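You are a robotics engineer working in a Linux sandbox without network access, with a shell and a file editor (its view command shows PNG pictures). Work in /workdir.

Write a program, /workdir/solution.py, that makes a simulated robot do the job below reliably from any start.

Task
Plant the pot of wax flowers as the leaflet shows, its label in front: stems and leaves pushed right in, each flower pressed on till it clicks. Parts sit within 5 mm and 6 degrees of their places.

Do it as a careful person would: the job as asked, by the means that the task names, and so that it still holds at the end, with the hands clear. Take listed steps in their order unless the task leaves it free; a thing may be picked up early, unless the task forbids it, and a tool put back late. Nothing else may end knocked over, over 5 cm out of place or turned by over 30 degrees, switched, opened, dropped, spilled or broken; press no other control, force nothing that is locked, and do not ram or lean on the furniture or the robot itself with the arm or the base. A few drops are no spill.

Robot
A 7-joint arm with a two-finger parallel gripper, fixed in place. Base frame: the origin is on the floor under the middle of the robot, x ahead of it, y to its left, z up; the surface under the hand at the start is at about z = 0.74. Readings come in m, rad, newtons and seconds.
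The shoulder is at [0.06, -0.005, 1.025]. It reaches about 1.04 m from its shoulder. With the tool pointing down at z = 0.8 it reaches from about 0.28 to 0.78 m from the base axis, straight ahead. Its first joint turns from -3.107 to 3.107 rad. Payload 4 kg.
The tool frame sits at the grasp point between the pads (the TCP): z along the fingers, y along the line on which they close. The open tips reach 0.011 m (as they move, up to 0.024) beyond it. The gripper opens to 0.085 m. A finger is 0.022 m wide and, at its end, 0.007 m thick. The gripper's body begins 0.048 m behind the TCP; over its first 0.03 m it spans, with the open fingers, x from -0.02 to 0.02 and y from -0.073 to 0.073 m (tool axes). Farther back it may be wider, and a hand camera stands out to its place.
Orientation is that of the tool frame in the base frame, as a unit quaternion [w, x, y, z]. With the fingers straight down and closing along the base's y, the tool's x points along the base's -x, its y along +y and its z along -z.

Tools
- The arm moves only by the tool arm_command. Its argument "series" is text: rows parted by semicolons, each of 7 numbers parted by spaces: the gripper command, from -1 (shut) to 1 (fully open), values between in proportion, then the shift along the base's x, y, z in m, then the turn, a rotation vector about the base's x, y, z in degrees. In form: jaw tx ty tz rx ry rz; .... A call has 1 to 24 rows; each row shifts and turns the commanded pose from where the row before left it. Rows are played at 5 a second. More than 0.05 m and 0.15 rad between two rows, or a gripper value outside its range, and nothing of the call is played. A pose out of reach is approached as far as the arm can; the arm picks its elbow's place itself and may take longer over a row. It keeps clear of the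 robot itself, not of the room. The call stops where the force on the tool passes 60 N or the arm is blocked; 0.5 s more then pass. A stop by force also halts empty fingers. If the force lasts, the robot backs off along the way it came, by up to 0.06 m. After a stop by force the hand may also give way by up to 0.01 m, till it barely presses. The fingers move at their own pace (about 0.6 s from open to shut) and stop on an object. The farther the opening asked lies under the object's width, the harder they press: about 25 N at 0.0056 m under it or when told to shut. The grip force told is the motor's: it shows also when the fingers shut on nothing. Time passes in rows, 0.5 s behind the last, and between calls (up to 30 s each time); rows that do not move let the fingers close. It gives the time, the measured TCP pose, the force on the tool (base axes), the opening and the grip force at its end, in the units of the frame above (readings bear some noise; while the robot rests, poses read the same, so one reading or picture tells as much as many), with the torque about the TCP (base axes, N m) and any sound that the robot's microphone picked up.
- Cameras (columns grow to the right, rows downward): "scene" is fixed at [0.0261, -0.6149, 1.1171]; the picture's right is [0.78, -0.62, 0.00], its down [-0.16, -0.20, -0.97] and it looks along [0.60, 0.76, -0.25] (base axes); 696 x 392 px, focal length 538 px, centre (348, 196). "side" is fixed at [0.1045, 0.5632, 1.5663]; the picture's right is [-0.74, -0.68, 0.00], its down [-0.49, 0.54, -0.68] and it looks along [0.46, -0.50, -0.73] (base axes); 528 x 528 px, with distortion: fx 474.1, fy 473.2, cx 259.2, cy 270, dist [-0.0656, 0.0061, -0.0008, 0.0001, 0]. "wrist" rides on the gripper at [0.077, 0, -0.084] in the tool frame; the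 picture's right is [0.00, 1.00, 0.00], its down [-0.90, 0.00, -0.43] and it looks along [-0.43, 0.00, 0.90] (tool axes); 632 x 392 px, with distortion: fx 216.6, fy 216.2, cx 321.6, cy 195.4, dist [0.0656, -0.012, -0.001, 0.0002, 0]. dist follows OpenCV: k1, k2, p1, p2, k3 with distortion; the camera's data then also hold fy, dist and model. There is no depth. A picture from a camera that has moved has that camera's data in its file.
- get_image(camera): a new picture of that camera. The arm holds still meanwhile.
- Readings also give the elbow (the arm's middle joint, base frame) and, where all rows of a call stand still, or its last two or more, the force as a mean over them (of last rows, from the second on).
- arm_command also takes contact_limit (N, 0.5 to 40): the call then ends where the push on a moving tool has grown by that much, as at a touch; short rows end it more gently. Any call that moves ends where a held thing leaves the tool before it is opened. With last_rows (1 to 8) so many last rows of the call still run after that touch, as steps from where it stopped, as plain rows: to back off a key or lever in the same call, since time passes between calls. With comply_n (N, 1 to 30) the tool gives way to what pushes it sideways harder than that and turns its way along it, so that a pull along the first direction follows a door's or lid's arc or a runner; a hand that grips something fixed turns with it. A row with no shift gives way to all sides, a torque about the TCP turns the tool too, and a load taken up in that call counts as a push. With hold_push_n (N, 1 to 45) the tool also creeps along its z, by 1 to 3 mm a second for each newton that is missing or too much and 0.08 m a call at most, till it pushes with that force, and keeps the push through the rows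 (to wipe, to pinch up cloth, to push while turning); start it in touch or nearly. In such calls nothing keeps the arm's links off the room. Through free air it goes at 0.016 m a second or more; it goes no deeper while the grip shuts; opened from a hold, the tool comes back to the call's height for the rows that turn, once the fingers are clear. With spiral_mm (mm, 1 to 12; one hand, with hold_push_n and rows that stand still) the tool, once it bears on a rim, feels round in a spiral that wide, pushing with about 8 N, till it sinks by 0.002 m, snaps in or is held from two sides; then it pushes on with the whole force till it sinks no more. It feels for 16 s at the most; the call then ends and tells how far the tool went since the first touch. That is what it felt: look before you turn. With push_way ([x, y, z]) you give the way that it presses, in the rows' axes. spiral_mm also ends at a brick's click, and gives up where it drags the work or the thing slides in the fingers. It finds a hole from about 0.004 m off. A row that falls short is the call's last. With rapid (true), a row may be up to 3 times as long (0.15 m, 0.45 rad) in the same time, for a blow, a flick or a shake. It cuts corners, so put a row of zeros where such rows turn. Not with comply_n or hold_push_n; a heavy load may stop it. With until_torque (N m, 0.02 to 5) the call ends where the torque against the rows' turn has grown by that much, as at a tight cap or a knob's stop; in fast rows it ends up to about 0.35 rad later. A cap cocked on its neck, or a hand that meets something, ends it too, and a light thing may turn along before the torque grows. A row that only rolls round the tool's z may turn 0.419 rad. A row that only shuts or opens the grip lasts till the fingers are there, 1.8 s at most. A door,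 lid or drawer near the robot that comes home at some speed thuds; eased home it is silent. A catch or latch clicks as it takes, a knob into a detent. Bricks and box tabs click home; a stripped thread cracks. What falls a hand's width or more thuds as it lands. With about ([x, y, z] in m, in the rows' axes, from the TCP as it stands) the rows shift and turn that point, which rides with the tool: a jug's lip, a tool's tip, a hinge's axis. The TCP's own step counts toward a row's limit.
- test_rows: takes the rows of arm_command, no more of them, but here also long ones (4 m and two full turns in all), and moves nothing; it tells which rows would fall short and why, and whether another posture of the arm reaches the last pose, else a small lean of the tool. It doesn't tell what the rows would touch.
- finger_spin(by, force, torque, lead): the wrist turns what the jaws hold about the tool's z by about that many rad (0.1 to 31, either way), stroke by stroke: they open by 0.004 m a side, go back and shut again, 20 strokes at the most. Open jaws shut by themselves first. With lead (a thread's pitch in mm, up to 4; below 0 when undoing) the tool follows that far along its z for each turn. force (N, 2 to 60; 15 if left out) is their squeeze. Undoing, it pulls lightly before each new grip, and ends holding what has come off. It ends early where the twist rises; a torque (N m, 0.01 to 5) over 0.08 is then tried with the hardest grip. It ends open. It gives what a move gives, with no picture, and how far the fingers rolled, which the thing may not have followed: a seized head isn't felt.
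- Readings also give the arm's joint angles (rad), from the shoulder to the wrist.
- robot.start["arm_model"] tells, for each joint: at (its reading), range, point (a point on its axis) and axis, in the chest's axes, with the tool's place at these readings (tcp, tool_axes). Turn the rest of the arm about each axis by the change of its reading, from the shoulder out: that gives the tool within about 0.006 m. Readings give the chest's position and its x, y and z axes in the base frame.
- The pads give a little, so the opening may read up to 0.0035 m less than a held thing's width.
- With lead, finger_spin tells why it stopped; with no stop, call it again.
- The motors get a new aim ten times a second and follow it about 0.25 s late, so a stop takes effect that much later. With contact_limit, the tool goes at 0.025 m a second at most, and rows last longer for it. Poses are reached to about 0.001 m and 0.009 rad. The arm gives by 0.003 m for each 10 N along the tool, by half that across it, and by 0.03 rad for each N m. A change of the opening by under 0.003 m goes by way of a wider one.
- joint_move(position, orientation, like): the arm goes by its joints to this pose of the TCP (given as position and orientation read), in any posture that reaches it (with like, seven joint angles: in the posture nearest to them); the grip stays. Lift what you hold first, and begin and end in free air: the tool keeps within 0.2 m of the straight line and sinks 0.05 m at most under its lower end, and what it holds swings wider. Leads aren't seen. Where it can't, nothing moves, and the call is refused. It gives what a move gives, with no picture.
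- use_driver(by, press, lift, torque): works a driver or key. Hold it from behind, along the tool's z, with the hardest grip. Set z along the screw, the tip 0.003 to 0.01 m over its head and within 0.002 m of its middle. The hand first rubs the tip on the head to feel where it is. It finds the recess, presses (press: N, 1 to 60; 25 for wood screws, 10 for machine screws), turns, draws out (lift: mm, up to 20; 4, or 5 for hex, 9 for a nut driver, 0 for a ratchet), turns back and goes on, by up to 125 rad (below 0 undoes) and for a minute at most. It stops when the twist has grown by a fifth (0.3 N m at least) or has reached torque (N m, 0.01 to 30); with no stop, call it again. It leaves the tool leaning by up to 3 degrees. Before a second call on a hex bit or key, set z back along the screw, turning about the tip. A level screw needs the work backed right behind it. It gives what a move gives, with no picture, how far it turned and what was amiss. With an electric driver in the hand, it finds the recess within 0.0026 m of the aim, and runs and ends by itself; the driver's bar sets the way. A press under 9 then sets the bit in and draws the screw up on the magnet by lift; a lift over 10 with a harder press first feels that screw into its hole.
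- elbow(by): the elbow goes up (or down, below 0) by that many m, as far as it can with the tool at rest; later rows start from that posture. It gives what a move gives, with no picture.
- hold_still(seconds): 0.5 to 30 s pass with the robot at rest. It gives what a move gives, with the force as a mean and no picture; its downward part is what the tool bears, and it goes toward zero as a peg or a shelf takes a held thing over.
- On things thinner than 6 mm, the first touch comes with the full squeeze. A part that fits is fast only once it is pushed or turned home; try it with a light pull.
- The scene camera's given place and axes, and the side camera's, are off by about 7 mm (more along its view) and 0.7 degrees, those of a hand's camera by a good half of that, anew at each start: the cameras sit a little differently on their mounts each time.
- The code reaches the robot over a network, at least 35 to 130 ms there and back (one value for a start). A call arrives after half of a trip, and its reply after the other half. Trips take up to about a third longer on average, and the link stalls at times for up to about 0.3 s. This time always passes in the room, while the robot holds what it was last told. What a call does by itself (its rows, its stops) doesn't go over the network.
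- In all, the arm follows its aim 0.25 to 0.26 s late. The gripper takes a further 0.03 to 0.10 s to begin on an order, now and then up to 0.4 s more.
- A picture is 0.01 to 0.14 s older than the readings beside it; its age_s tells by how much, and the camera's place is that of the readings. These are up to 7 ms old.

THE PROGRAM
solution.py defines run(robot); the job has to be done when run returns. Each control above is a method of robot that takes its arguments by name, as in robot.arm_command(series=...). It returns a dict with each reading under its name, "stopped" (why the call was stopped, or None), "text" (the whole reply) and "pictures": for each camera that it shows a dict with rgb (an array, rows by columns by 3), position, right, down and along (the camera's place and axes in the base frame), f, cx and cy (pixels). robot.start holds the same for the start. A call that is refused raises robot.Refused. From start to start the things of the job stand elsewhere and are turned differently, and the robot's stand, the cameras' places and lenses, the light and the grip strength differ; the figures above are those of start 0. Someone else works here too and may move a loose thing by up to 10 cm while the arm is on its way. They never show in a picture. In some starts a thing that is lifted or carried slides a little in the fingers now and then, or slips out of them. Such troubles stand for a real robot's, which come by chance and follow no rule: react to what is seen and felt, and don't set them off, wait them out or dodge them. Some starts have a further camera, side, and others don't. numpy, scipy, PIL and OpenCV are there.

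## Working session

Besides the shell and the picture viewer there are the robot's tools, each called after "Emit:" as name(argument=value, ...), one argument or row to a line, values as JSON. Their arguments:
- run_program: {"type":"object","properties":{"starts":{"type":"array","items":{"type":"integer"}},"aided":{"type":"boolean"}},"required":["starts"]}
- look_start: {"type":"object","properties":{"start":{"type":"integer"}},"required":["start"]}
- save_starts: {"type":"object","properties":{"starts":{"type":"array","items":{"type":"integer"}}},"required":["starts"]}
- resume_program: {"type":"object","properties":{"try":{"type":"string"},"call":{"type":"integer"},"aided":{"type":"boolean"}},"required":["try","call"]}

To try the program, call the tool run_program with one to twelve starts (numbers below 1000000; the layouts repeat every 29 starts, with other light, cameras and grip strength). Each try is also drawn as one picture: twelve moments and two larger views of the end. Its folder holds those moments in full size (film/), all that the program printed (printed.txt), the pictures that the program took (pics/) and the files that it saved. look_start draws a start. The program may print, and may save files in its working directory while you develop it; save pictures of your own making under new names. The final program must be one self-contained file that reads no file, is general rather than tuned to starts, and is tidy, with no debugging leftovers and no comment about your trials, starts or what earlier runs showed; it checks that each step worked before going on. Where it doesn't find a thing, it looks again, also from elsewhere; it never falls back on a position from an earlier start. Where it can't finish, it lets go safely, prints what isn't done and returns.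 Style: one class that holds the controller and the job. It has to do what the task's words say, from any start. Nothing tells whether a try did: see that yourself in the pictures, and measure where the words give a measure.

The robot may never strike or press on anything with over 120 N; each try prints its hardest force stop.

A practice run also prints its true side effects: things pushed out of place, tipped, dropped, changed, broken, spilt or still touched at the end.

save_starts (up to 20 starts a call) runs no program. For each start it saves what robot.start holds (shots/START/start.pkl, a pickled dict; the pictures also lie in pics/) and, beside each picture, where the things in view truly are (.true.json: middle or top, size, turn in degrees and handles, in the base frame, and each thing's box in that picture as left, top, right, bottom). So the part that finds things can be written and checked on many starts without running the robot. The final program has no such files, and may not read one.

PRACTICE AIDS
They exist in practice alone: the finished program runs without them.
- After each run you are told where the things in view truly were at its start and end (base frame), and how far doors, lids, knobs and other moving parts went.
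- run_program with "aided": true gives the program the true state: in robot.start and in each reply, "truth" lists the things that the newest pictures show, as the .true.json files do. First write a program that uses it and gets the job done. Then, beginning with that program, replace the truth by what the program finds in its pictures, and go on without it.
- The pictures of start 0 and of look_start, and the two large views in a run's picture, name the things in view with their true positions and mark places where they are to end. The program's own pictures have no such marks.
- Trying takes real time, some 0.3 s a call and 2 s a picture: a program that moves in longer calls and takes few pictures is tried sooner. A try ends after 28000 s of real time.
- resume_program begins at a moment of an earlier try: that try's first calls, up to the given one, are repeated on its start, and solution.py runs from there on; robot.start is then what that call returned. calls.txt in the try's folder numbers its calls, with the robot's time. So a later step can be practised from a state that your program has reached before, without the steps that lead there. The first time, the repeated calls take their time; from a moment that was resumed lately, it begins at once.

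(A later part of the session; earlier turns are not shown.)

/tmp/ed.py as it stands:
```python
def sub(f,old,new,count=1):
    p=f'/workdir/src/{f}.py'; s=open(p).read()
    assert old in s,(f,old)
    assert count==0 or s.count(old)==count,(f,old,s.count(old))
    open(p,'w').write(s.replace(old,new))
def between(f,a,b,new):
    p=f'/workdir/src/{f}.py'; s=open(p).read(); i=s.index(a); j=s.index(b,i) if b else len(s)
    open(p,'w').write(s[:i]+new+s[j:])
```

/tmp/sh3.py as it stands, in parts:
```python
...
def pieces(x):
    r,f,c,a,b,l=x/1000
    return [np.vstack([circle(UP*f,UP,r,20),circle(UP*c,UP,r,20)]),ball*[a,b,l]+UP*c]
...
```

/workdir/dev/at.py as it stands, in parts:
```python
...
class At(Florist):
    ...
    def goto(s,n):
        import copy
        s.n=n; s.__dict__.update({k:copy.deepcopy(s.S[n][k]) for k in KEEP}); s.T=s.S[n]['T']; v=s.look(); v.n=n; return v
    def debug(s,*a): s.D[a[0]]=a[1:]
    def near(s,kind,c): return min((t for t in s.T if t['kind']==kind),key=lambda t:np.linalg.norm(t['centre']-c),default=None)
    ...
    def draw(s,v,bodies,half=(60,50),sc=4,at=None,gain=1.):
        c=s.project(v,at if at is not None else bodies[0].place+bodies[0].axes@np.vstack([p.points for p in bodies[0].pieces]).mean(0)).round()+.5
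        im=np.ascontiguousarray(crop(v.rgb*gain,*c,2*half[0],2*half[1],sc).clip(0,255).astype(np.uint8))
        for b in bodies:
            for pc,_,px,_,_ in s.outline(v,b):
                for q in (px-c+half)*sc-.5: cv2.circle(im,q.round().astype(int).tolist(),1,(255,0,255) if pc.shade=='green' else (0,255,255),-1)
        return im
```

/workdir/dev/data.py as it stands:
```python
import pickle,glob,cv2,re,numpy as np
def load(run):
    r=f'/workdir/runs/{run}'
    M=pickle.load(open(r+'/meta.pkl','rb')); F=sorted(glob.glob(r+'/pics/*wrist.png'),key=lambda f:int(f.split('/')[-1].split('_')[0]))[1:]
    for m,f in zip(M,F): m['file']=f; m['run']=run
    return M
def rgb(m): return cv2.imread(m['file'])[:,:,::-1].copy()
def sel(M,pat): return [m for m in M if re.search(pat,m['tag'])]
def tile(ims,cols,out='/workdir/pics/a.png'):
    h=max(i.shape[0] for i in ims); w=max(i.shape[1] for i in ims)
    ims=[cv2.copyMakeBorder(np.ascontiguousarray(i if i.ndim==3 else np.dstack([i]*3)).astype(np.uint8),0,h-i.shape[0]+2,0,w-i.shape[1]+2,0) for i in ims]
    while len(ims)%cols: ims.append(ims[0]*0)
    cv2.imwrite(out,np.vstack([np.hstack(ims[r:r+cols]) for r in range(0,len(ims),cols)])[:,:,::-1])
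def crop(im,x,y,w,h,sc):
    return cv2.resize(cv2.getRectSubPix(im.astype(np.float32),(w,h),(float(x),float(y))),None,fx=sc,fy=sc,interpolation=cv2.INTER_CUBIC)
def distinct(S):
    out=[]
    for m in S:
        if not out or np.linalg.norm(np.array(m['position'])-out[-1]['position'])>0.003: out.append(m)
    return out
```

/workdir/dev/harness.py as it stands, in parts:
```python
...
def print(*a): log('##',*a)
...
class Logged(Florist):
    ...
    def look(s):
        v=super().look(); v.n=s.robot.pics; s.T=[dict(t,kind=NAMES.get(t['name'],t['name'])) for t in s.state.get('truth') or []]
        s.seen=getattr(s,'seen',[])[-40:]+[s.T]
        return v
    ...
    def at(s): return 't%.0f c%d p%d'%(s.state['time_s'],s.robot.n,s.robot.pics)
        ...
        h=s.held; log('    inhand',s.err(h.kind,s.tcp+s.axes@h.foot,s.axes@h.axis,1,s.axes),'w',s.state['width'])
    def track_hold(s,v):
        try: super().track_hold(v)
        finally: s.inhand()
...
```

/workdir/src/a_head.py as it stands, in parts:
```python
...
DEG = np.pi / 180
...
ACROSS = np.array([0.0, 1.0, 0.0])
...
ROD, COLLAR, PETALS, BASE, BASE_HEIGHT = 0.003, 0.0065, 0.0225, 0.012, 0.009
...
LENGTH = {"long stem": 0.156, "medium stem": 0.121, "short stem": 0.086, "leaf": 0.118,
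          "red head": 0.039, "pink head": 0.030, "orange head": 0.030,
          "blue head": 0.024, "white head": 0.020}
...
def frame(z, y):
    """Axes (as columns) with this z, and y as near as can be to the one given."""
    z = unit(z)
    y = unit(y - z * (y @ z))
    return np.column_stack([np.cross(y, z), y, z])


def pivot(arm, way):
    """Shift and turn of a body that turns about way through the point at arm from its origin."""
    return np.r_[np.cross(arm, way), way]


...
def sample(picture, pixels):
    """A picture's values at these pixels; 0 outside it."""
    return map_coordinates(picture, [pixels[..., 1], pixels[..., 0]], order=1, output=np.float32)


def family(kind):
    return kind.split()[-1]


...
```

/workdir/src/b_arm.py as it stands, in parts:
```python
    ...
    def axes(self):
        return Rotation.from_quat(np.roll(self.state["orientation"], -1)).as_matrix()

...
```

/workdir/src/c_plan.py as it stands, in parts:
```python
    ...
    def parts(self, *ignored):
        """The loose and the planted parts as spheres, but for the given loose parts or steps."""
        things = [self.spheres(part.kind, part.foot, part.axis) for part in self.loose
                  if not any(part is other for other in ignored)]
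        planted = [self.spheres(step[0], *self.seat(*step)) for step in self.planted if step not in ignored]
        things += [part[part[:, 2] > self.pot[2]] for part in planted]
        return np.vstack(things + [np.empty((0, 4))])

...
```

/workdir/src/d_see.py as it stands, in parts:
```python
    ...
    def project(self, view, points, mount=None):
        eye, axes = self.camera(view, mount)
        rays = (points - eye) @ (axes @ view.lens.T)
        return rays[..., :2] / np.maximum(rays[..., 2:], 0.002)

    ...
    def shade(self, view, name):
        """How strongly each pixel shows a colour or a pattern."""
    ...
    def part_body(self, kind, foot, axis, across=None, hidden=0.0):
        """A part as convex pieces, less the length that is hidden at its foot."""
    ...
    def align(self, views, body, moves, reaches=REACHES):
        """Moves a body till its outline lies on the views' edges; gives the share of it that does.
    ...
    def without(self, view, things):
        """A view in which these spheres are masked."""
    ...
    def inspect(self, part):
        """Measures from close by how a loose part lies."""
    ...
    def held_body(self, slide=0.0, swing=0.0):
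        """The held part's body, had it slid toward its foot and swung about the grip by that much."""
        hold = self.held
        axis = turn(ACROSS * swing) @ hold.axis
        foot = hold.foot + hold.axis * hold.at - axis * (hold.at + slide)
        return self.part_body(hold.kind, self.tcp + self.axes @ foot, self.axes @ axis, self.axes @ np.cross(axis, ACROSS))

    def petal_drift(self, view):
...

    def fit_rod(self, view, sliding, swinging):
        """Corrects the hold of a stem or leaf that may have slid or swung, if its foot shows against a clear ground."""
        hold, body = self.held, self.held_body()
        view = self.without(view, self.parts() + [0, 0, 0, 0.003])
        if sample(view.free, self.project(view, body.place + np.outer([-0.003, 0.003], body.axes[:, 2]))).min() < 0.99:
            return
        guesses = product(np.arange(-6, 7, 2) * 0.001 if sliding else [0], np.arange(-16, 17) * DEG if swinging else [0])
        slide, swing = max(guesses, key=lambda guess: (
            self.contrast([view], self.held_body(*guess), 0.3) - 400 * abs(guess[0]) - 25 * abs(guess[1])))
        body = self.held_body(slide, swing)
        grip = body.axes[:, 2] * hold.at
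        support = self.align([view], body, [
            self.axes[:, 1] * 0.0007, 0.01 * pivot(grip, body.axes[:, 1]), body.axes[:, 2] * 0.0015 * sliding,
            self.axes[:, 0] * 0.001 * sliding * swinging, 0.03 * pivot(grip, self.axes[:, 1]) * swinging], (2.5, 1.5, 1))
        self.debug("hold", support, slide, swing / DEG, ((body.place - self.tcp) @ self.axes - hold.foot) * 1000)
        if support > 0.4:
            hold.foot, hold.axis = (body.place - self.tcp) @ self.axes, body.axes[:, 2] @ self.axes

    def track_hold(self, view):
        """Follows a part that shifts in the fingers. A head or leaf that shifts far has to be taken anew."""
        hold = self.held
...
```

```bash
cd /workdir; cat > /tmp/t1.py <<'E'
exec(open('dev/at.py').read())
ims=[]
for run,ns in (('028_start13',(28,29,30,31)),('028_start5',(34,35,36,37))):
    s=At(run)
    for n in ns:
        v=s.goto(n); 
        h0=s.S[ns[0]]['held']; s.held=h0
        b=s.held_body()
        c=s.tcp+s.axes@(h0.foot+h0.axis*0.115)
        ims.append(s.draw(v,[b],half=(45,75),sc=4,at=c))
cv2.imwrite('pics/a.png',tile(ims,4)[:,:,::-1]) if False else None
import inspect; print(inspect.getsource(tile))
E
python /tmp/t1.py; grep -n "def tile" -A8 dev/data.py
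```

```text
def tile(ims,cols,out='/workdir/pics/a.png'):
    h=max(i.shape[0] for i in ims); w=max(i.shape[1] for i in ims)
    ims=[cv2.copyMakeBorder(np.ascontiguousarray(i if i.ndim==3 else np.dstack([i]*3)).astype(np.uint8),0,h-i.shape[0]+2,0,w-i.shape[1]+2,0) for i in ims]
    while len(ims)%cols: ims.append(ims[0]*0)
    cv2.imwrite(out,np.vstack([np.hstack(ims[r:r+cols]) for r in range(0,len(ims),cols)])[:,:,::-1])

9:def tile(ims,cols,out='/workdir/pics/a.png'):
10-    h=max(i.shape[0] for i in ims); w=max(i.shape[1] for i in ims)
11-    ims=[cv2.copyMakeBorder(np.ascontiguousarray(i if i.ndim==3 else np.dstack([i]*3)).astype(np.uint8),0,h-i.shape[0]+2,0,w-i.shape[1]+2,0) for i in ims]
12-    while len(ims)%cols: ims.append(ims[0]*0)
13-    cv2.imwrite(out,np.vstack([np.hstack(ims[r:r+cols]) for r in range(0,len(ims),cols)])[:,:,::-1])
14-def crop(im,x,y,w,h,sc):
15-    return cv2.resize(cv2.getRectSubPix(im.astype(np.float32),(w,h),(float(x),float(y))),None,fx=sc,fy=sc,interpolation=cv2.INTER_CUBIC)
16-def distinct(S):
17-    out=[]
```

```bash
cd /workdir; sed -i 's/^cv2.imwrite.*/tile(ims,4)/; s/^import inspect.*//' /tmp/t1.py; python /tmp/t1.py
```

```text
(no output)
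```

View /workdir/pics/a.png

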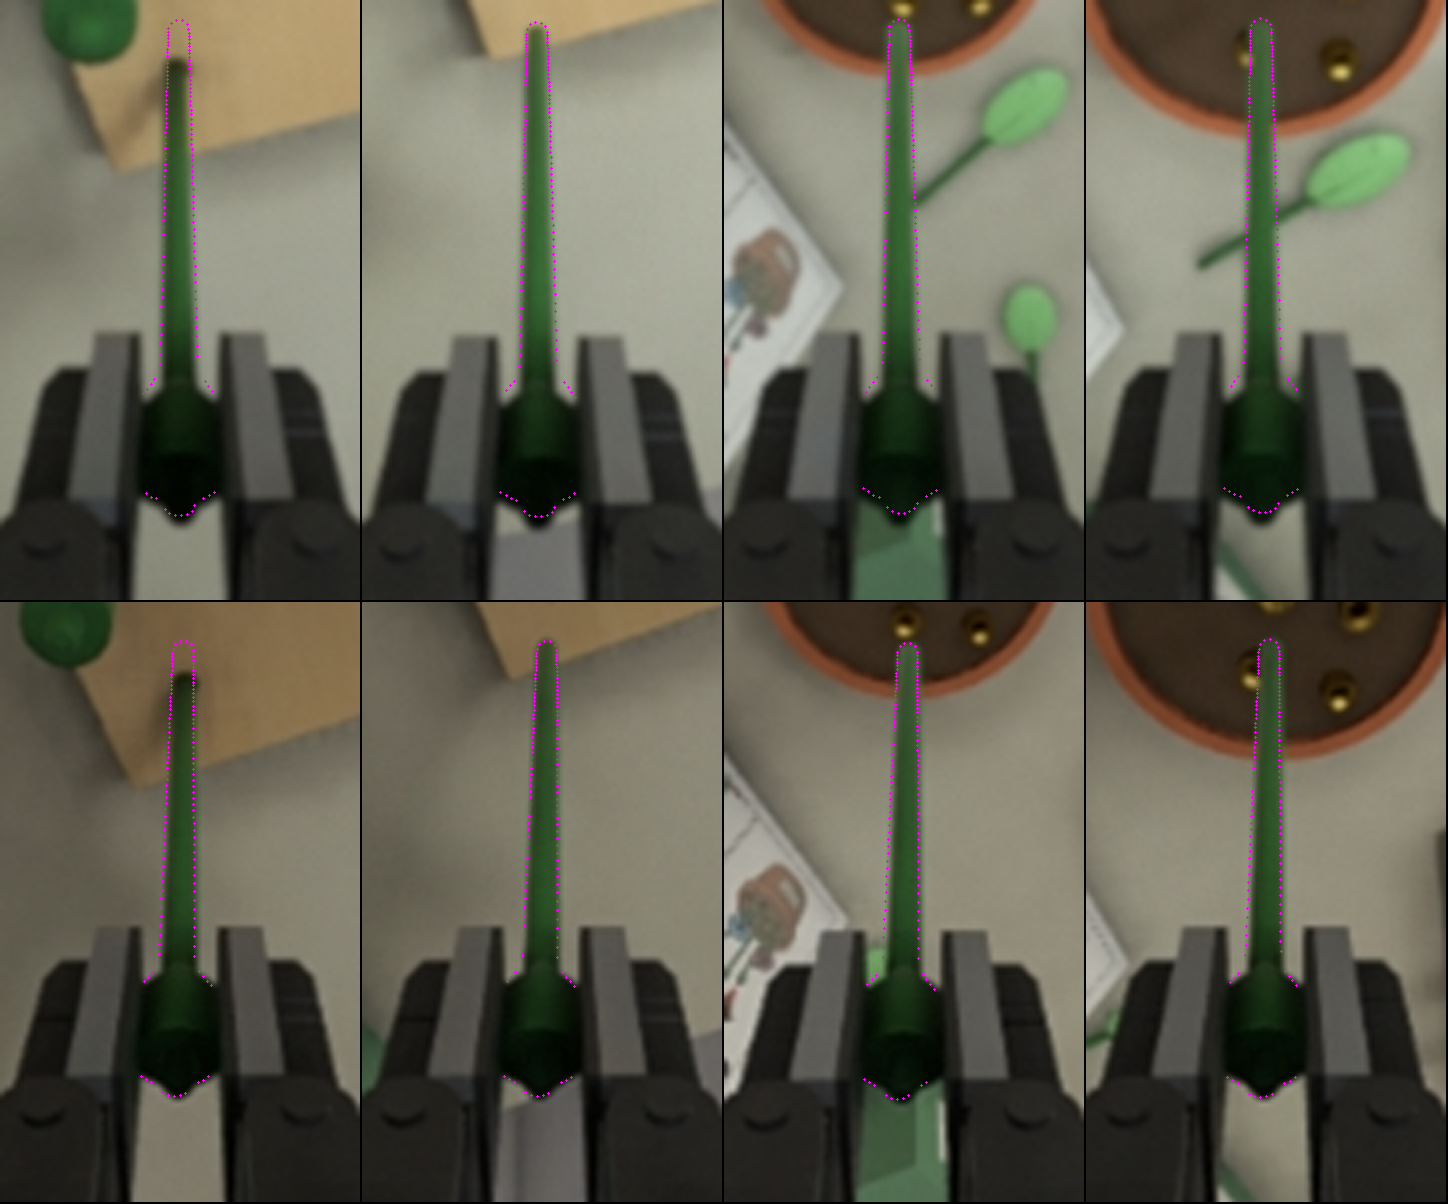

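```bash
cd /workdir; cat > /tmp/t2.py <<'E'
exec(open('dev/at.py').read())
import copy,sys
class B(At):
    dark=True
    def held_body(s,slide=0.,swing=0.):
        b=super().held_body(slide,swing)
        if s.dark and family(s.held.kind)=='stem':
            for p in b.pieces[1:]: p.shade,p.sign='light',-1
        return b
res={False:[],True:[]}
for run in sys.argv[1:]:
    s=B(run)
    for n in s.S:
        h=s.S[n]['held']
        if h is None or family(h.kind)!='stem' or s.S[n]['by'][0] not in('observe','fit'): continue
        v=s.goto(n); h0=copy.deepcopy(s.S[h.seen]['held']) if h.seen else None
        if h0 is None: continue
        t=s.near(h.kind,s.tcp)
        if t is None: continue
        row=[]
        for dark in (False,True):
            s.dark=dark
            for off in (0,0.004,-0.004):
                s.held=copy.deepcopy(h0); s.held.foot=s.held.foot+s.held.axis*off
                s.D={}; s.fit_rod(v,True,True)
                if 'hold' not in s.D: continue
                c=s.held.foot+s.held.axis*LENGTH[h.kind]/2; e=c-(t['centre']-s.tcp)@s.axes
                F=frame(s.held.axis,ACROSS); e=e@F*1000
                res[dark].append(e); row.append('%5.1f %5.1f|'%(e[0],e[2]))
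        if row and max(abs(float(r.split()[1][:-1])) for r in row[3:])>2: print(run,n,h.kind,*row)
for d in res: 
    r=np.array(res[d]); print(d,len(r),r.mean(0),r.std(0),np.abs(r).max(0))
E
(python /tmp/t2.py 027_start0 027_start32 028_start13 028_start5 028_start6 > /tmp/o1 & python /tmp/t2.py 027_start44 027_start57 028_start12 028_start1 028_start16 >/tmp/o2; wait); cat /tmp/o1 /tmp/o2
```

```text
Traceback (most recent call last):
  File "/tmp/t2.py", line 30, in <module>
    if row and max(abs(float(r.split()[1][:-1])) for r in row[3:])>2: print(run,n,h.kind,*row)
               ~~~^^^^^^^^^^^^^^^^^^^^^^^^^^^^^^^^^^^^^^^^^^^^^^^^
ValueError: max() iterable argument is empty
Traceback (most recent call last):
  File "/tmp/t2.py", line 30, in <module>
    if row and max(abs(float(r.split()[1][:-1])) for r in row[3:])>2: print(run,n,h.kind,*row)
               ~~~^^^^^^^^^^^^^^^^^^^^^^^^^^^^^^^^^^^^^^^^^^^^^^^^
ValueError: max() iterable argument is empty
```

```bash
cd /workdir; sed -i 's/for r in row\[3:\])>2/for r in row[len(row)\/\/2:])>2/' /tmp/t2.py
(python /tmp/t2.py 027_start0 027_start32 028_start13 028_start5 028_start6 > /tmp/o1 & python /tmp/t2.py 027_start44 027_start57 028_start12 028_start1 028_start16 >/tmp/o2; wait); cat /tmp/o1 /tmp/o2
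```

```text
027_start32 76 short stem   0.5  -1.5|   0.5  -1.5|   0.5  -1.5|   0.1   0.4|   0.0   0.4|   0.7  -3.4|
False 131 [0.1429 0.074  0.5948] [0.6535 0.5016 2.4163] [ 2.1376  1.0502 10.152 ]
True 131 [ 0.0173  0.0675 -0.1053] [0.8447 0.4949 0.6974] [3.349  1.0453 3.4418]
027_start44 81 short stem   0.8  -2.5|   0.8  -2.5|
027_start57 58 short stem  -0.0  -1.3|  -0.0  -1.3|  -0.0  -1.3|  -3.1  -1.7|  -3.3  -1.6|   0.4  -2.2|
False 113 [ 0.8259  0.0674 -0.1072] [1.4632 0.4004 1.8343] [6.6932 0.8313 9.5741]
True 113 [ 0.737   0.0686 -0.559 ] [1.5983 0.3964 0.654 ] [7.0667 0.8054 2.4725]
```

```bash
cd /workdir; sed -i 's/if row and max(abs(float(r.split()\[1\]\[:-1\])) for r in row\[len(row)\/\/2:\])>2/if row and max(abs(float(r.split()[0])) for r in row[len(row)\/\/2:])>2/' /tmp/t2.py
(python /tmp/t2.py 027_start0 027_start32 028_start13 028_start5 028_start6 > /tmp/o1 & python /tmp/t2.py 027_start44 027_start57 028_start12 028_start1 028_start16 >/tmp/o2; wait); cat /tmp/o1 /tmp/o2
```

```text
027_start0 57 short stem   0.3   0.4|   0.3   0.4|   0.3   0.4|  -2.6  -0.2|  -2.7   0.0|   0.1   0.1|
027_start0 58 short stem   0.2   0.6|   0.2   0.6|   0.2   0.6|  -2.7  -0.0|  -2.9   0.2|  -2.5  -0.2|
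027_start0 61 short stem   0.1   0.3|   0.1   0.3|   0.1   0.3|   0.6  -0.8|  -3.3  -0.2|   0.6  -0.8|
False 131 [0.1429 0.074  0.5948] [0.6535 0.5016 2.4163] [ 2.1376  1.0502 10.152 ]
True 131 [ 0.0173  0.0675 -0.1053] [0.8447 0.4949 0.6974] [3.349  1.0453 3.4418]
027_start44 61 medium stem   0.6  -0.2|   0.6  -0.2|   0.6  -0.2|   0.6  -0.5|  -2.9  -0.6|   0.6  -0.5|
027_start57 47 medium stem   6.5  -1.1|   6.7  -1.2|   6.0  -1.1|   6.5  -1.1|   6.8  -1.6|   6.1  -0.9|
027_start57 49 medium stem   6.0  -1.6|   6.3  -1.6|   6.0  -1.5|   7.1  -2.0|   6.5  -1.2|   5.7  -1.6|
027_start57 58 short stem  -0.0  -1.3|  -0.0  -1.3|  -0.0  -1.3|  -3.1  -1.7|  -3.3  -1.6|   0.4  -2.2|
False 113 [ 0.8259  0.0674 -0.1072] [1.4632 0.4004 1.8343] [6.6932 0.8313 9.5741]
True 113 [ 0.737   0.0686 -0.559 ] [1.5983 0.3964 0.654 ] [7.0667 0.8054 2.4725]
```

```bash
cd /workdir; cat > /tmp/t3.py <<'E'
exec(open('dev/at.py').read())
import copy
class B(At):
    def held_body(s,slide=0.,swing=0.):
        b=super().held_body(slide,swing)
        if family(s.held.kind)=='stem':
            for p in b.pieces[1:]: p.shade,p.sign='light',-1
        return b
ims=[]
for run,ns in (('027_start0',(57,58)),('027_start57',(47,48,49,58))):
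    s=B(run)
    for n in ns:
        v=s.goto(n); h=s.held; h0=copy.deepcopy(s.S[h.seen]['held']); s.held=h0
        s.fit_rod(v,True,True); print(s.D.get('hold'))
        b=s.held_body(); t=s.near(h.kind,s.tcp); print(t['centre'],t['tilt'],b.place+b.axes[:,2]*LENGTH[h.kind]/2,np.arccos(b.axes[2,2])/DEG)
        c=s.tcp+s.axes@(h0.foot+h0.axis*(LENGTH[h.kind]-0.04))
        ims.append(s.draw(v,[b],half=(30,75),sc=4,at=c,gain=1.3))
tile(ims,6)
E
python /tmp/t3.py; grep -n -A22 '^medium stem' runs/027_start57/log.txt | tail -24
```

```text
(np.float32(0.84008384), np.float64(0.0), np.float64(4.0), array([ 5.7   , -0.5816,  0.1547]))
[0.54, 0.181, 0.896] 14 [0.5427 0.1811 0.8966] 18.890340379691523
(np.float32(0.9313725), np.float64(0.0), np.float64(5.0), array([ 6.0568, -0.3993,  0.0565]))
[0.546, 0.177, 0.869] 14 [0.5488 0.1771 0.8698] 19.107935860428103
(np.float32(0.9322917), np.float64(0.002), np.float64(-7.0), array([-8.8813,  1.2297,  8.5743]))
[0.731, 0.075, 0.973] 15 [0.733  0.0813 0.9731] 17.39601512513951
(np.float32(0.9273804), np.float64(0.0), np.float64(0.0), array([-0.231 ,  0.8465,  0.7094]))
[0.729, 0.067, 0.916] 14 [0.7296 0.0676 0.9152] 14.112037519047458
(np.float32(0.8750476), np.float64(0.002), np.float64(-9.0), array([-10.6567,   1.4355,  10.5336]))
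[0.725, 0.078, 0.887] 14 [0.7273 0.0849 0.8863] 17.41635846793304
(np.float32(0.89597034), np.float64(0.0), np.float64(5.0), array([6.8114, 0.293 , 0.2344]))
[0.652, 0.126, 0.87] 14 [0.6554 0.1251 0.8693] 18.86207544354655
47-    verify medium stem 0.91 top off [2.4 0.0 1.0] err [-0.3 0.2 0.3] tilt 15/16 t183 c137 p42
48:medium stem t183 c137 p42 lean 40 at 0.108 skew 0 room 35.9 cost 0.0
49-    tracked [0.1 -0.8 -0.7] tilt 0/0 0.95 moved 1.4 t191 c141 p43
50-    tracked [-0.4 -0.7 -0.4] tilt 0/0 0.97 moved 0.5 t193 c143 p44
51-    tracked [-0.7 -0.6 -0.0] tilt 0/0 0.95 moved 0.6 t195 c146 p45
52-    pot [-0.5 -0.4 -0.8] 0.1 0.85 t202 c152 p47
53-    hold 0.95 slide 2 swing -9 [-11.8   1.   10.5]
54-    inhand !![-6.1 -0.0 5.4] tilt 18/15 w 0.0129
55-  fit back right room 13.8 cost 0.9
56-    pot [0.2 0.3 -0.8] 0.0 0.85 t208 c156 p48
57-    hold 0.92 slide 0 swing 7 [11.7 -0.2 -9.2]
58-    inhand [-0.1 -0.6 1.6] tilt 14/14 w 0.0129
59-    pot [-0.2 -0.1 -0.8] -0.0 0.84 t210 c158 p49
60-    hold 0.94 slide 0 swing 0 [0.5 1.  0.2]
61-    inhand [-0.4 -0.1 1.2] tilt 14/14 w 0.0129
62-  press 3 [-0.7 0.1 36.5] [0.7 -0.3 -0.2] [0.3, -0.2, -0.2] True
63-    inside [0.91]
64-  press 8 [0.7 -0.3 -0.2] [0.5 -0.1 -0.1] [-0.1, 0.2, 0.1] True
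65-    verify medium stem 0.94 top off [3.8 1.5 0.0] err [-0.1 0.4 -0.8] tilt 16/16 t219 c166 p51
66-short stem t219 c166 p51 lean 0 at 0.073 skew 0 room 18.3 cost 0.0
67-    tracked [0.8 0.0 0.0] tilt 0/0 0.91 moved 1.4 t228 c171 p52
68-    tracked [0.5 -0.3 0.0] tilt 0/0 0.93 moved 0.4 t230 c174 p53
69-    tracked [0.4 -0.5 0.0] tilt 0/0 0.93 moved 0.2 t232 c177 p54
70-    pot [0.9 -0.1 -0.8] 0.1 0.87 t238 c183 p56
```

View /workdir/pics/a.png

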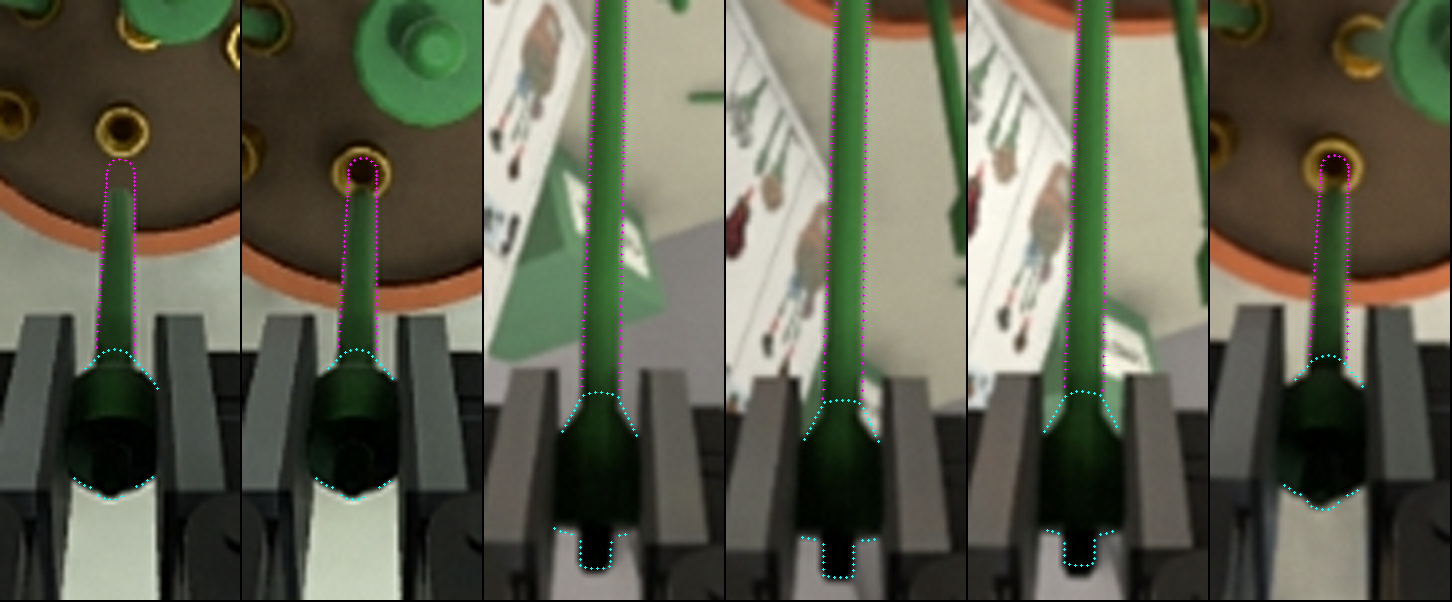

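```bash
cd /workdir; cat > /tmp/t3.py <<'E'
exec(open('dev/at.py').read())
import copy
ims=[]
for run,ns in (('027_start57',(47,48,49)),):
    s=At(run)
    for n in ns:
        v=s.goto(n); h=s.held; h0=copy.deepcopy(s.S[h.seen]['held']); s.held=h0
        b=s.held_body()
        ims.append(s.draw(v,[b],half=(55,50),sc=4,at=b.place,gain=1.3))
tile(ims,3)
E
python /tmp/t3.py
```

```text
(no output)
```

View /workdir/pics/a.png

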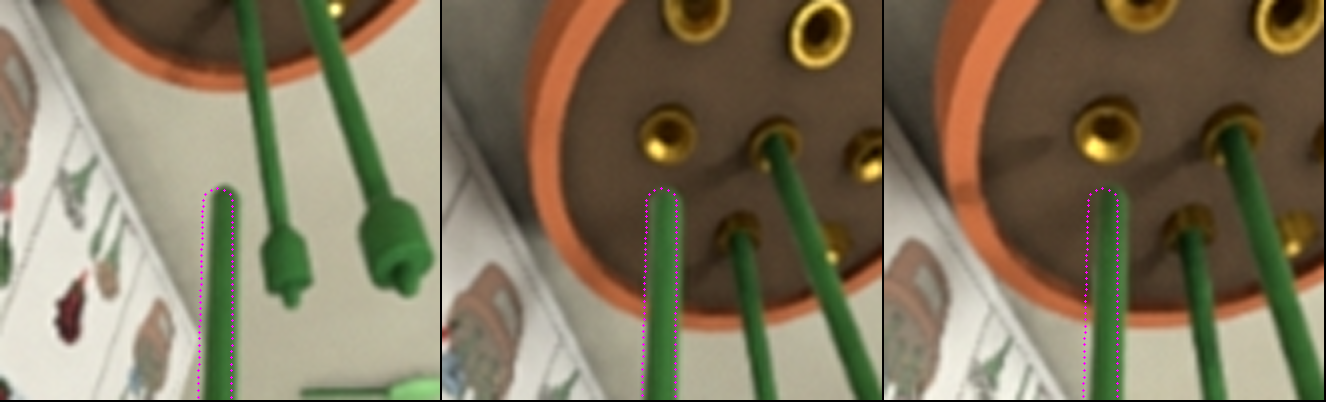

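```bash
cd /workdir; cp -r src /tmp/src_bak3; python - <<'E'
exec(open('/tmp/ed.py').read())
sub('d_see','''        return self.part_body(hold.kind, self.tcp + self.axes @ foot, self.axes @ axis, self.axes @ np.cross(axis, ACROSS))
''','''        body = self.part_body(hold.kind, self.tcp + self.axes @ foot, self.axes @ axis,
                              self.axes @ np.cross(axis, ACROSS))
        for piece in body.pieces[1:] if family(hold.kind) == "stem" else ():
            piece.shade, piece.sign = "light", -1    # between the fingers the collar is nearly black
        return body
''')
between('d_see','    def fit_rod(','    def track_hold(','''    def fit_rod(self, view, sliding, swinging):
        """Corrects the hold of a stem or leaf that may have slid or swung, if its foot shows against a clear ground."""
        hold, view = self.held, self.without(view, self.parts() + [0, 0, 0, 0.002])
        bodies = [self.held_body(0.0, share * 16 * DEG) if swinging else self.held_body(share * 0.008)
                  for share in np.linspace(-1, 1, 41)]
        tips = self.project(view, np.array([body.place + body.axes[:, 1] * ROD for body in bodies]))
        end = np.argmax(sample(self.shade(view, "green"), tips) < 0.15)
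        around = tips[end] + [[-8, 2], [0, -3], [8, 2]]
        if not end or sample(self.shade(view, "green"), around).max() > 0.15 or sample(view.free, tips[end:end + 1]) < 1:
            return
        body = bodies[end - 1]
        grip = body.axes[:, 2] * hold.at
        support = self.align([view], body, [
            self.axes[:, 1] * 0.0007, 0.01 * pivot(grip, body.axes[:, 1]), body.axes[:, 2] * 0.0015 * sliding,
            self.axes[:, 0] * 0.0005 * sliding * swinging, 0.03 * pivot(grip, self.axes[:, 1]) * swinging])
        self.debug("hold", support, 0, (end - 21) * 0.8, ((body.place - self.tcp) @ self.axes - hold.foot) * 1000)
        if support > 0.4:
            hold.foot, hold.axis = (body.place - self.tcp) @ self.axes, body.axes[:, 2] @ self.axes

''')
E
cat > /tmp/t2.py <<'E'
exec(open('dev/at.py').read())
import copy,sys
res={}
for run in sys.argv[1:]:
    s=At(run)
    for n in s.S:
        h=s.S[n]['held']
        if h is None or family(h.kind)=='head' or s.S[n]['by'][0] not in('observe','fit') or not h.seen: continue
        leaf=h.kind=='leaf'
        s.goto(h.seen)
        if leaf: s.fit_rod(s.look(),True,False)
        h0=copy.deepcopy(s.held)
        v=s.goto(n)
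        t=s.near(h.kind,s.tcp)
        if t is None: continue
        row=[];bad=False
        for off,sw in ((0,0),(0,6),(0,-6))+(() if leaf else ((0.004,0),(-0.004,0))):
            s.held=copy.deepcopy(h0); b=s.held_body(off,sw*DEG); s.held.foot,s.held.axis=(b.place-s.tcp)@s.axes,b.axes[:,2]@s.axes
            s.D={}; s.fit_rod(v,not leaf,True)
            if 'hold' not in s.D: row.append('   skip    |'); res.setdefault('skip',[]).append([1,0,0]); continue
            c=s.held.foot+s.held.axis*LENGTH[h.kind]/2; e=c-(t['centre']-s.tcp)@s.axes
            F=frame(s.held.axis,ACROSS); e=e@F*1000
            tl=np.degrees(np.arccos((s.axes@s.held.axis)[2]))-t['tilt']
            res.setdefault(family(h.kind),[]).append(np.r_[e,tl]); row.append('%5.1f %5.1f %3.0f|'%(e[0],e[2],tl)); bad|=abs(e).max()>2.2 or abs(tl)>3
        if bad or any('skip' in r for r in row): print(run,n,h.kind,*row)
for d in res: 
    r=np.array(res[d]); print(d,len(r),r.mean(0),r.std(0),np.abs(r).max(0))
E
(python /tmp/t2.py 027_start0 027_start32 028_start13 028_start5 028_start6 > /tmp/o1 & python /tmp/t2.py 027_start44 027_start57 028_start12 028_start1 028_start16 >/tmp/o2; wait); cat /tmp/o1 /tmp/o2
```

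```text
027_start0 29 long stem  -0.2   0.4   0|  -0.2   0.4  -0|  -0.2   0.4  -0|   0.6  -2.7   1|  -0.7   2.0  -0|
027_start0 30 long stem   0.2  -0.2  -1|   0.2  -0.2  -1|   0.2  -0.2  -1|   1.0  -4.5   0|  -0.3   1.3  -1|
027_start0 31 long stem   0.4   0.3   1|   0.4   0.3   1|   0.4   0.3   1|   1.2  -3.7   2|  -0.5   4.2   0|
027_start0 38 medium stem   0.4   0.1  -1|   0.4   0.1  -1|   0.4   0.1  -1|   1.0  -1.2  -2|  -0.6   3.9  -0|
027_start0 39 medium stem   0.7   0.8  -0|   0.6   0.8  -0|   0.6   0.8  -0|   1.4  -2.7  -1|  -0.4   5.3   1|
027_start0 40 medium stem   0.7   0.6  -1|   0.6   0.6  -1|   0.6   0.6  -1|   1.5  -3.4  -2|   0.0   4.5  -0|
027_start0 47 medium stem    skip    |    skip    |    skip    |    skip    |    skip    |
027_start0 48 medium stem  -0.1   0.0   0|  -0.1   0.0   0|  -0.1   0.0   0|   0.2  -0.6   0|  -1.1   4.6  -0|
027_start0 49 medium stem   0.6   0.1   0|   0.6   0.1   0|   0.6   0.1   0|   1.0  -1.0   1|  -0.2   4.2  -0|
027_start0 56 short stem   1.2   0.5  -2|   1.3   0.5  -2|   1.3   0.5  -2|   1.8  -3.5  -3|   0.6   3.7  -1|
027_start0 57 short stem   0.4   0.2  -1|   0.5   0.2  -1|   0.5   0.2  -1|   1.0  -3.6  -2|  -0.3   3.9   1|
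027_start0 58 short stem   0.4   0.4  -1|   0.4   0.4  -1|   0.4   0.4  -1|   1.0  -3.8  -2|  -0.3   3.9   0|
027_start0 60 short stem   0.5   0.8  -1|   0.6   0.8  -1|   0.6   0.8  -1|   1.5  -1.1  -2|  -0.1   2.9  -0|
027_start0 61 short stem   0.4  -0.0  -1|   0.4  -0.0  -1|   0.4  -0.0  -1|   0.9  -3.6  -2|  -0.4   3.1  -0|
027_start0 68 short stem   0.2  -0.2  -1|   0.1  -0.1  -1|   0.1  -0.1  -1|   0.6  -3.3  -2|  -0.7   4.1   0|
027_start0 69 short stem   0.7  -0.1  -0|   0.7  -0.1  -0|   0.7  -0.1  -0|   1.3  -3.6  -2|  -0.1   3.5   1|
027_start0 70 short stem   0.6  -0.3  -1|   0.5  -0.3  -1|   0.5  -0.3  -1|   1.0  -3.0  -2|  -0.2   3.7   0|
027_start0 137 leaf    skip    |    skip    |    skip    |
027_start0 138 leaf    skip    |    skip    |    skip    |
027_start0 139 leaf    skip    |    skip    |    skip    |
027_start0 140 leaf    skip    |    skip    |    skip    |
027_start0 141 leaf    skip    |    skip    |    skip    |
027_start0 142 leaf    skip    |    skip    |    skip    |
027_start0 143 leaf    skip    |    skip    |    skip    |
027_start0 144 leaf    skip    |    skip    |    skip    |
027_start0 145 leaf    skip    |    skip    |    skip    |
027_start0 206 leaf    skip    |    skip    |    skip    |
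027_start0 207 leaf    skip    |    skip    |    skip    |
027_start0 208 leaf    skip    |    skip    |    skip    |
027_start32 39 long stem   0.0  -0.9  -1|  -0.0  -0.9  -1|  -0.0  -0.9  -1|   0.7  -3.7  -1|  -0.9   2.3  -0|
027_start32 40 long stem  -0.0  -1.0   0|   0.0  -1.0   0|   0.0  -1.0   0|   0.5  -2.4   1|  -0.9   2.2   0|
027_start32 47 medium stem  -0.5   0.1  -1|  -0.5   0.1  -1|  -0.5   0.1  -1|   0.3  -3.9  -2|  -1.3   2.7  -1|
027_start32 48 medium stem  -0.7  -0.5  -1|  -0.6  -0.5  -1|  -0.6  -0.5  -1|   0.2  -4.4  -2|  -1.5   3.4   0|
027_start32 49 medium stem  -0.1  -0.7  -1|  -0.1  -0.7  -1|  -0.1  -0.7  -1|   0.8  -5.4  -2|  -0.6   0.6  -1|
027_start32 56 medium stem    skip    |    skip    |    skip    |    skip    |    skip    |
027_start32 57 medium stem  -0.1  -0.2   0|  -0.1  -0.2   0|  -0.1  -0.2   0|   0.4  -1.1   0|  -1.1   3.2  -0|
027_start32 58 medium stem  -0.1  -0.8   0|  -0.2  -0.8   0|  -0.2  -0.8   0|   0.5  -1.6   1|  -1.3   3.3  -1|
027_start32 65 short stem   1.7  -0.4  -2|   1.3  -0.4  -2|   1.3  -0.4  -2|   2.5  -4.1  -4|   0.6   3.1  -0|
027_start32 66 short stem   0.4  -0.3  -1|   0.5  -0.3  -1|   0.5  -0.3  -1|   1.0  -4.0  -2|  -0.3   3.2   0|
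027_start32 67 short stem   0.7  -0.3  -2|   0.7  -0.3  -2|   0.7  -0.3  -2|   1.2  -4.0  -3|  -0.1   3.3  -0|
027_start32 74 short stem    skip    |    skip    |    skip    |    skip    |    skip    |
027_start32 75 short stem    skip    |    skip    |    skip    |    skip    |    skip    |
027_start32 76 short stem   0.3  -0.4   0|   0.3  -0.2   0|   0.3  -0.2   0|   0.9  -4.1   2|  -0.5   4.0  -1|
027_start32 204 leaf    skip    |    skip    |    skip    |
027_start32 205 leaf    skip    |    skip    |    skip    |
027_start32 206 leaf    skip    |    skip    |    skip    |
027_start32 219 leaf    skip    |    skip    |    skip    |
027_start32 220 leaf    skip    |    skip    |    skip    |
027_start32 221 leaf    skip    |    skip    |    skip    |
028_start13 29 long stem   1.1   1.0   0|   0.2   1.0  -0|   0.2   1.0  -0|   2.0  -3.0   1|   0.2   1.8  -0|
028_start13 30 long stem  -0.2   0.7  -1|  -0.1   0.7  -1|  -0.1   0.7  -1|   0.7  -4.9  -2|  -0.6   1.6  -1|
028_start13 31 long stem   0.2   0.5   1|   0.3   0.5   1|   0.3   0.5   1|   1.0  -4.4   2|  -0.2   1.3   1|
028_start13 32 long stem   0.9   0.1   1|   1.0   0.1   1|   1.0   0.1   1|   1.9  -1.9   2|   0.1   3.5   0|
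028_start13 54 long stem   0.4  -0.9  -1|   0.9  -0.9  -2|   0.9  -0.9  -2|   2.6  -3.3  -3|  -0.5   1.7  -1|
028_start13 55 long stem   1.3  -0.3  -0|   0.7  -0.4  -1|   0.7  -0.4  -1|   1.9  -4.5   0|  -0.4   2.4   0|
028_start13 56 long stem   1.4   0.3  -1|   2.0   0.2  -0|   2.0   0.2  -0|   2.9  -4.2   1|   0.6   2.7  -0|
028_start13 57 long stem   0.8   0.0  -1|   0.7   0.0  -1|   0.7   0.0  -1|   1.9  -2.7   0|  -0.7   2.6   0|
028_start5 35 long stem   0.4   0.2  -1|   0.3   0.2  -1|   0.3   0.2  -1|   2.2  -2.7  -0|  -0.2   2.0  -1|
028_start5 36 long stem   0.1   0.1  -1|   0.1   0.1  -1|   0.1   0.1  -1|   0.7  -4.0  -1|  -0.4   2.5  -0|
028_start5 38 long stem  -0.0   0.4   0|  -0.1   0.4   0|  -0.1   0.4   0|   0.6  -3.2   1|  -0.5   2.8   0|
028_start6 39 long stem   1.8  -0.4  -1|   1.7  -0.4  -1|   1.7  -0.4  -1|   2.7  -2.5  -1|   1.2   0.5  -0|
028_start6 40 long stem   1.0  -1.1   0|   1.0  -1.1   0|   1.0  -1.1   0|   1.4  -2.0   1|   0.3   3.2   0|
stem 220 [ 0.4372  0.0808 -0.0912 -0.4292] [0.7498 0.5018 2.0373 0.9432] [2.9077 1.0587 5.381  4.3483]
skip 74 [1. 0. 0.] [0. 0. 0.] [1 0 0]
027_start44 43 long stem  -0.3  -0.6  -1|  -0.4  -0.6  -1|  -0.4  -0.6  -1|   0.2  -1.4  -0|  -1.2   2.6  -0|
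027_start44 44 long stem   0.4   0.2   0|   0.3   0.2   0|   0.3   0.2   0|   0.8  -0.6   0|  -0.5   3.3   0|
027_start44 45 long stem  -0.3  -0.0   0|  -0.2  -0.0   0|  -0.2  -0.0   0|   0.3  -2.7   1|  -0.9   1.4   0|
027_start44 52 medium stem   0.7   0.1  -0|   0.5   0.1  -0|   0.5   0.1  -0|   1.3  -3.7  -1|  -0.1   1.9   0|
027_start44 53 medium stem  -0.0  -0.2  -1|  -0.1  -0.2  -1|  -0.1  -0.2  -1|   0.7  -3.8  -1|  -0.5   0.9  -0|
027_start44 54 medium stem   0.8   0.1  -0|   0.8   0.1  -0|   0.8   0.1  -0|   1.6  -3.2  -1|   0.3   1.3  -0|
027_start44 61 medium stem   0.7  -0.5   1|   0.8  -0.5   1|   0.8  -0.5   1|   2.0  -3.9   2|   0.1   1.3   1|
027_start44 62 medium stem   0.6  -0.7   1|   0.6  -0.7   0|   0.6  -0.7   0|   1.2  -3.2   1|   0.2   0.7   0|
027_start44 63 medium stem   0.7  -0.3   1|   0.8  -0.3   1|   0.8  -0.3   1|   1.6  -4.2   2|  -0.2   3.6   0|
027_start44 70 short stem   1.0   0.6  -2|   1.1   0.6  -2|   1.1   0.6  -2|   1.6  -3.6  -4|   0.4   2.2  -1|
027_start44 71 short stem   0.3   0.7  -1|   0.2   0.7  -1|   0.2   0.7  -1|   0.9  -3.4  -3|  -0.4   3.0  -0|
027_start44 72 short stem   0.6   0.9  -2|   0.6   0.9  -2|   0.6   0.9  -2|   1.2  -3.1  -4|  -0.0   2.7  -1|
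027_start44 79 short stem    skip    |    skip    |    skip    |    skip    |    skip    |
027_start44 80 short stem    skip    |    skip    |    skip    |    skip    |    skip    |
027_start44 81 short stem   0.2   1.3   0|   0.3   1.2   0|   0.3   1.2   0|   0.9  -2.7   2|  -0.7   5.3  -1|
027_start44 151 leaf    skip    |    skip    |    skip    |
027_start44 152 leaf    skip    |    skip    |    skip    |
027_start44 153 leaf    skip    |    skip    |    skip    |
027_start44 181 leaf    skip    |    skip    |    skip    |
027_start44 182 leaf    skip    |    skip    |    skip    |
027_start44 183 leaf    skip    |    skip    |    skip    |
027_start44 196 leaf    skip    |    skip    |    skip    |
027_start44 197 leaf    skip    |    skip    |    skip    |
027_start44 198 leaf    skip    |    skip    |    skip    |
027_start57 29 long stem   0.3   0.1  -0|   0.2   0.1  -0|   0.2   0.1  -0|   0.9  -3.5  -1|  -0.4   2.6  -0|
027_start57 31 long stem   0.6   0.1   1|   0.5   0.1   1|   0.5   0.1   1|   0.9  -1.6   1|  -0.1   2.5   1|
027_start57 39 medium stem   2.0  -1.3  -1|   1.9  -1.2  -1|   1.9  -1.2  -1|   2.8  -2.1  -2|   0.9   1.5  -0|
027_start57 40 medium stem   1.5  -0.8  -0|   1.5  -0.8  -0|   1.5  -0.8  -0|   2.4  -2.0  -1|   0.7   1.1   0|
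027_start57 47 medium stem   1.5  -0.3  -0|   1.5  -0.3  -0|   1.5  -0.3  -0|   2.8  -1.6   0|   0.3   2.4  -0|
027_start57 48 medium stem   0.9  -0.7   0|   1.0  -0.8   0|   1.0  -0.8   0|   3.1  -1.8  -1|  -0.2   1.7   0|
027_start57 49 medium stem   1.2  -0.3   0|   1.1  -0.2   0|   1.1  -0.2   0|   3.0  -1.8   1|  -0.6   3.6  -0|
027_start57 56 short stem   0.5  -0.7  -1|   0.7  -0.7  -2|   0.7  -0.7  -2|   1.7  -4.1  -4|   0.0   1.1  -1|
027_start57 57 short stem   0.2  -0.7  -1|   0.2  -0.7  -1|   0.2  -0.7  -1|   0.9  -4.4  -3|  -0.5   1.4  -0|
027_start57 58 short stem   0.1  -1.4  -1|   0.2  -1.4  -1|   0.2  -1.4  -1|   0.7  -4.5  -2|  -0.5   1.2  -0|
027_start57 65 short stem    skip    |    skip    |    skip    |    skip    |    skip    |
027_start57 66 short stem    skip    |    skip    |    skip    |    skip    |    skip    |
027_start57 67 short stem   0.6  -0.4   2|   0.6  -0.3   2|   0.6  -0.3   2|   1.2  -4.5   3|  -0.1   3.4   0|
027_start57 68 short stem   0.4   0.1   1|   0.4   0.1   1|   0.4   0.1   1|   1.1  -3.7   3|  -0.3   4.0   0|
027_start57 69 short stem   0.3   0.2   1|   0.4   0.2   1|   0.4   0.2   1|   0.9  -3.9   3|  -0.6   4.2  -0|
027_start57 70 short stem   0.2  -0.0   2|   0.3  -0.0   2|   0.3  -0.0   2|   0.9  -4.3   3|  -0.6   3.6   0|
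027_start57 71 short stem    skip    |    skip    |    skip    |    skip    |    skip    |
027_start57 72 short stem    skip    |    skip    |    skip    |    skip    |    skip    |
027_start57 73 short stem    skip    |    skip    |    skip    |    skip    |    skip    |
027_start57 163 leaf    skip    |    skip    |    skip    |
027_start57 164 leaf    skip    |    skip    |    skip    |
027_start57 165 leaf    skip    |    skip    |    skip    |
027_start57 189 leaf    skip    |    skip    |    skip    |
027_start57 197 leaf    skip    |    skip    |    skip    |
027_start57 198 leaf    skip    |    skip    |    skip    |
027_start57 199 leaf    skip    |    skip    |    skip    |
028_start12 29 long stem   1.5  -0.5   0|   1.6  -0.5   0|   1.6  -0.5   0|   2.5  -1.1  -0|   1.0   0.8   0|
028_start12 30 long stem   1.1  -0.8   0|   1.1  -0.8   0|   1.1  -0.8   0|   1.9  -4.9   0|   0.7   0.1   0|
028_start12 31 long stem   0.9  -1.2   0|   0.8  -1.2   0|   0.8  -1.2   0|   1.3  -2.5   0|   0.3   0.6   1|
028_start1 35 long stem   1.3  -0.4  -1|   1.4  -0.5  -1|   1.4  -0.5  -1|   1.9  -1.2  -1|   0.2   2.9  -0|
028_start1 36 long stem   0.6  -0.3  -0|   0.7  -0.3  -0|   0.7  -0.3  -0|   2.1  -0.8  -1|  -0.4   3.3   1|
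028_start1 37 long stem   0.8  -0.7   0|   0.8  -0.7   0|   0.8  -0.7   0|   1.4  -1.5   0|  -0.2   2.8   1|
028_start1 38 long stem   1.0  -1.3   0|   1.0  -1.3   0|   1.0  -1.3   0|   1.4  -2.0   1|  -0.0   2.2   0|
028_start16 33 long stem   1.7  -0.4  -0|   1.6  -0.5  -0|   1.6  -0.5  -0|   3.3  -1.4  -0|   0.8   2.5  -0|
028_start16 34 long stem   1.0  -0.7  -1|   1.0  -0.7  -1|   1.0  -0.7  -1|   1.4  -1.4  -1|   0.0   3.0   0|
028_start16 35 long stem   0.5  -0.4   0|   0.6  -0.4   0|   0.6  -0.4   0|   0.9  -1.2   0|  -0.4   2.9   1|
028_start16 36 long stem   1.0  -1.0   0|   1.0  -1.0   0|   1.0  -1.0   0|   1.4  -1.7   1|   0.0   2.7   1|
stem 205 [ 0.7128  0.0632 -0.2815 -0.0229] [0.7706 0.3862 1.7775 1.0765] [3.3365 0.8272 5.3253 3.6835]
skip 83 [1. 0. 0.] [0. 0. 0.] [1 0 0]
```

```bash
cd /workdir; cat > /tmp/t3.py <<'E'
exec(open('dev/at.py').read())
import copy
ims=[]
for run,ns in (('027_start0',(136,137,139,207)),('027_start44',(152,182,198))):
    s=At(run)
    for n in ns:
        v=s.goto(n); h=s.held
        if h is None: continue
        s.held=copy.deepcopy(s.S[h.seen]['held']) if h.seen else h
        b=s.held_body()
        bodies=[s.held_body(0.,k*16*DEG) for k in np.linspace(-1,1,21)]
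        tips=s.project(v,np.array([b.place+b.axes[:,1]*ROD for b in bodies])); print(n,sample(s.shade(v,'green'),tips).round(1),tips[[0,-1]].round())
        ims.append(s.draw(v,[b],half=(25,50),sc=4,at=b.place+b.axes[:,2]*.02,gain=1.3))
tile(ims,7)
E
python /tmp/t3.py
```

```text
136 [ 0.7  0.7  0.7  0.7  0.6  0.6  0.6  0.4  0.2  0.  -0.1 -0.  -0.1 -0.1 -0.1 -0.1 -0.1 -0.2 -0.2 -0.1 -0.1] [[320. 179.]
 [319. 156.]]
137 [1.  1.  1.  1.1 1.  1.  1.  0.9 0.6 0.5 0.4 0.5 0.5 0.5 0.5 0.5 0.5 0.4 0.4 0.4 0.4] [[318. 179.]
 [317. 156.]]
139 [ 0.9  0.9  0.9  0.9  0.9  0.8  0.7  0.5  0.1  0.   0.1  0.1  0.1  0.1  0.1  0.1  0.  -0.2 -0.4 -0.4 -0.5] [[318. 179.]
 [317. 156.]]
207 [ 1.3  1.2  1.2  1.3  1.3  1.2  1.2  1.2  1.1  1.   0.7 -0.  -0.4 -0.4 -0.4 -0.4 -0.5 -0.5 -0.5 -0.5 -0.5] [[318. 177.]
 [317. 154.]]
152 [ 0.9  0.9  0.9  0.9  0.9  0.9  0.9  0.7  0.4  0.2 -0.4 -0.4 -0.3 -0.2 -0.2 -0.5 -0.7 -0.8 -0.8 -0.7 -0.6] [[320. 180.]
 [320. 159.]]
182 [ 1.   0.9  1.   0.9  0.9  0.9  0.9  0.8  0.6  0.4  0.1 -0.4 -0.4 -0.3 -0.2 -0.3 -0.6 -0.8 -0.8 -0.8 -0.8] [[320. 181.]
 [320. 160.]]
198 [ 1.   0.9  0.9  1.   1.   1.   0.9  0.8  0.6  0.2 -0.3 -0.7 -0.8 -0.7 -0.6 -0.5 -0.4 -0.4 -0.4 -0.4 -0.4] [[319. 182.]
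 [319. 161.]]
```

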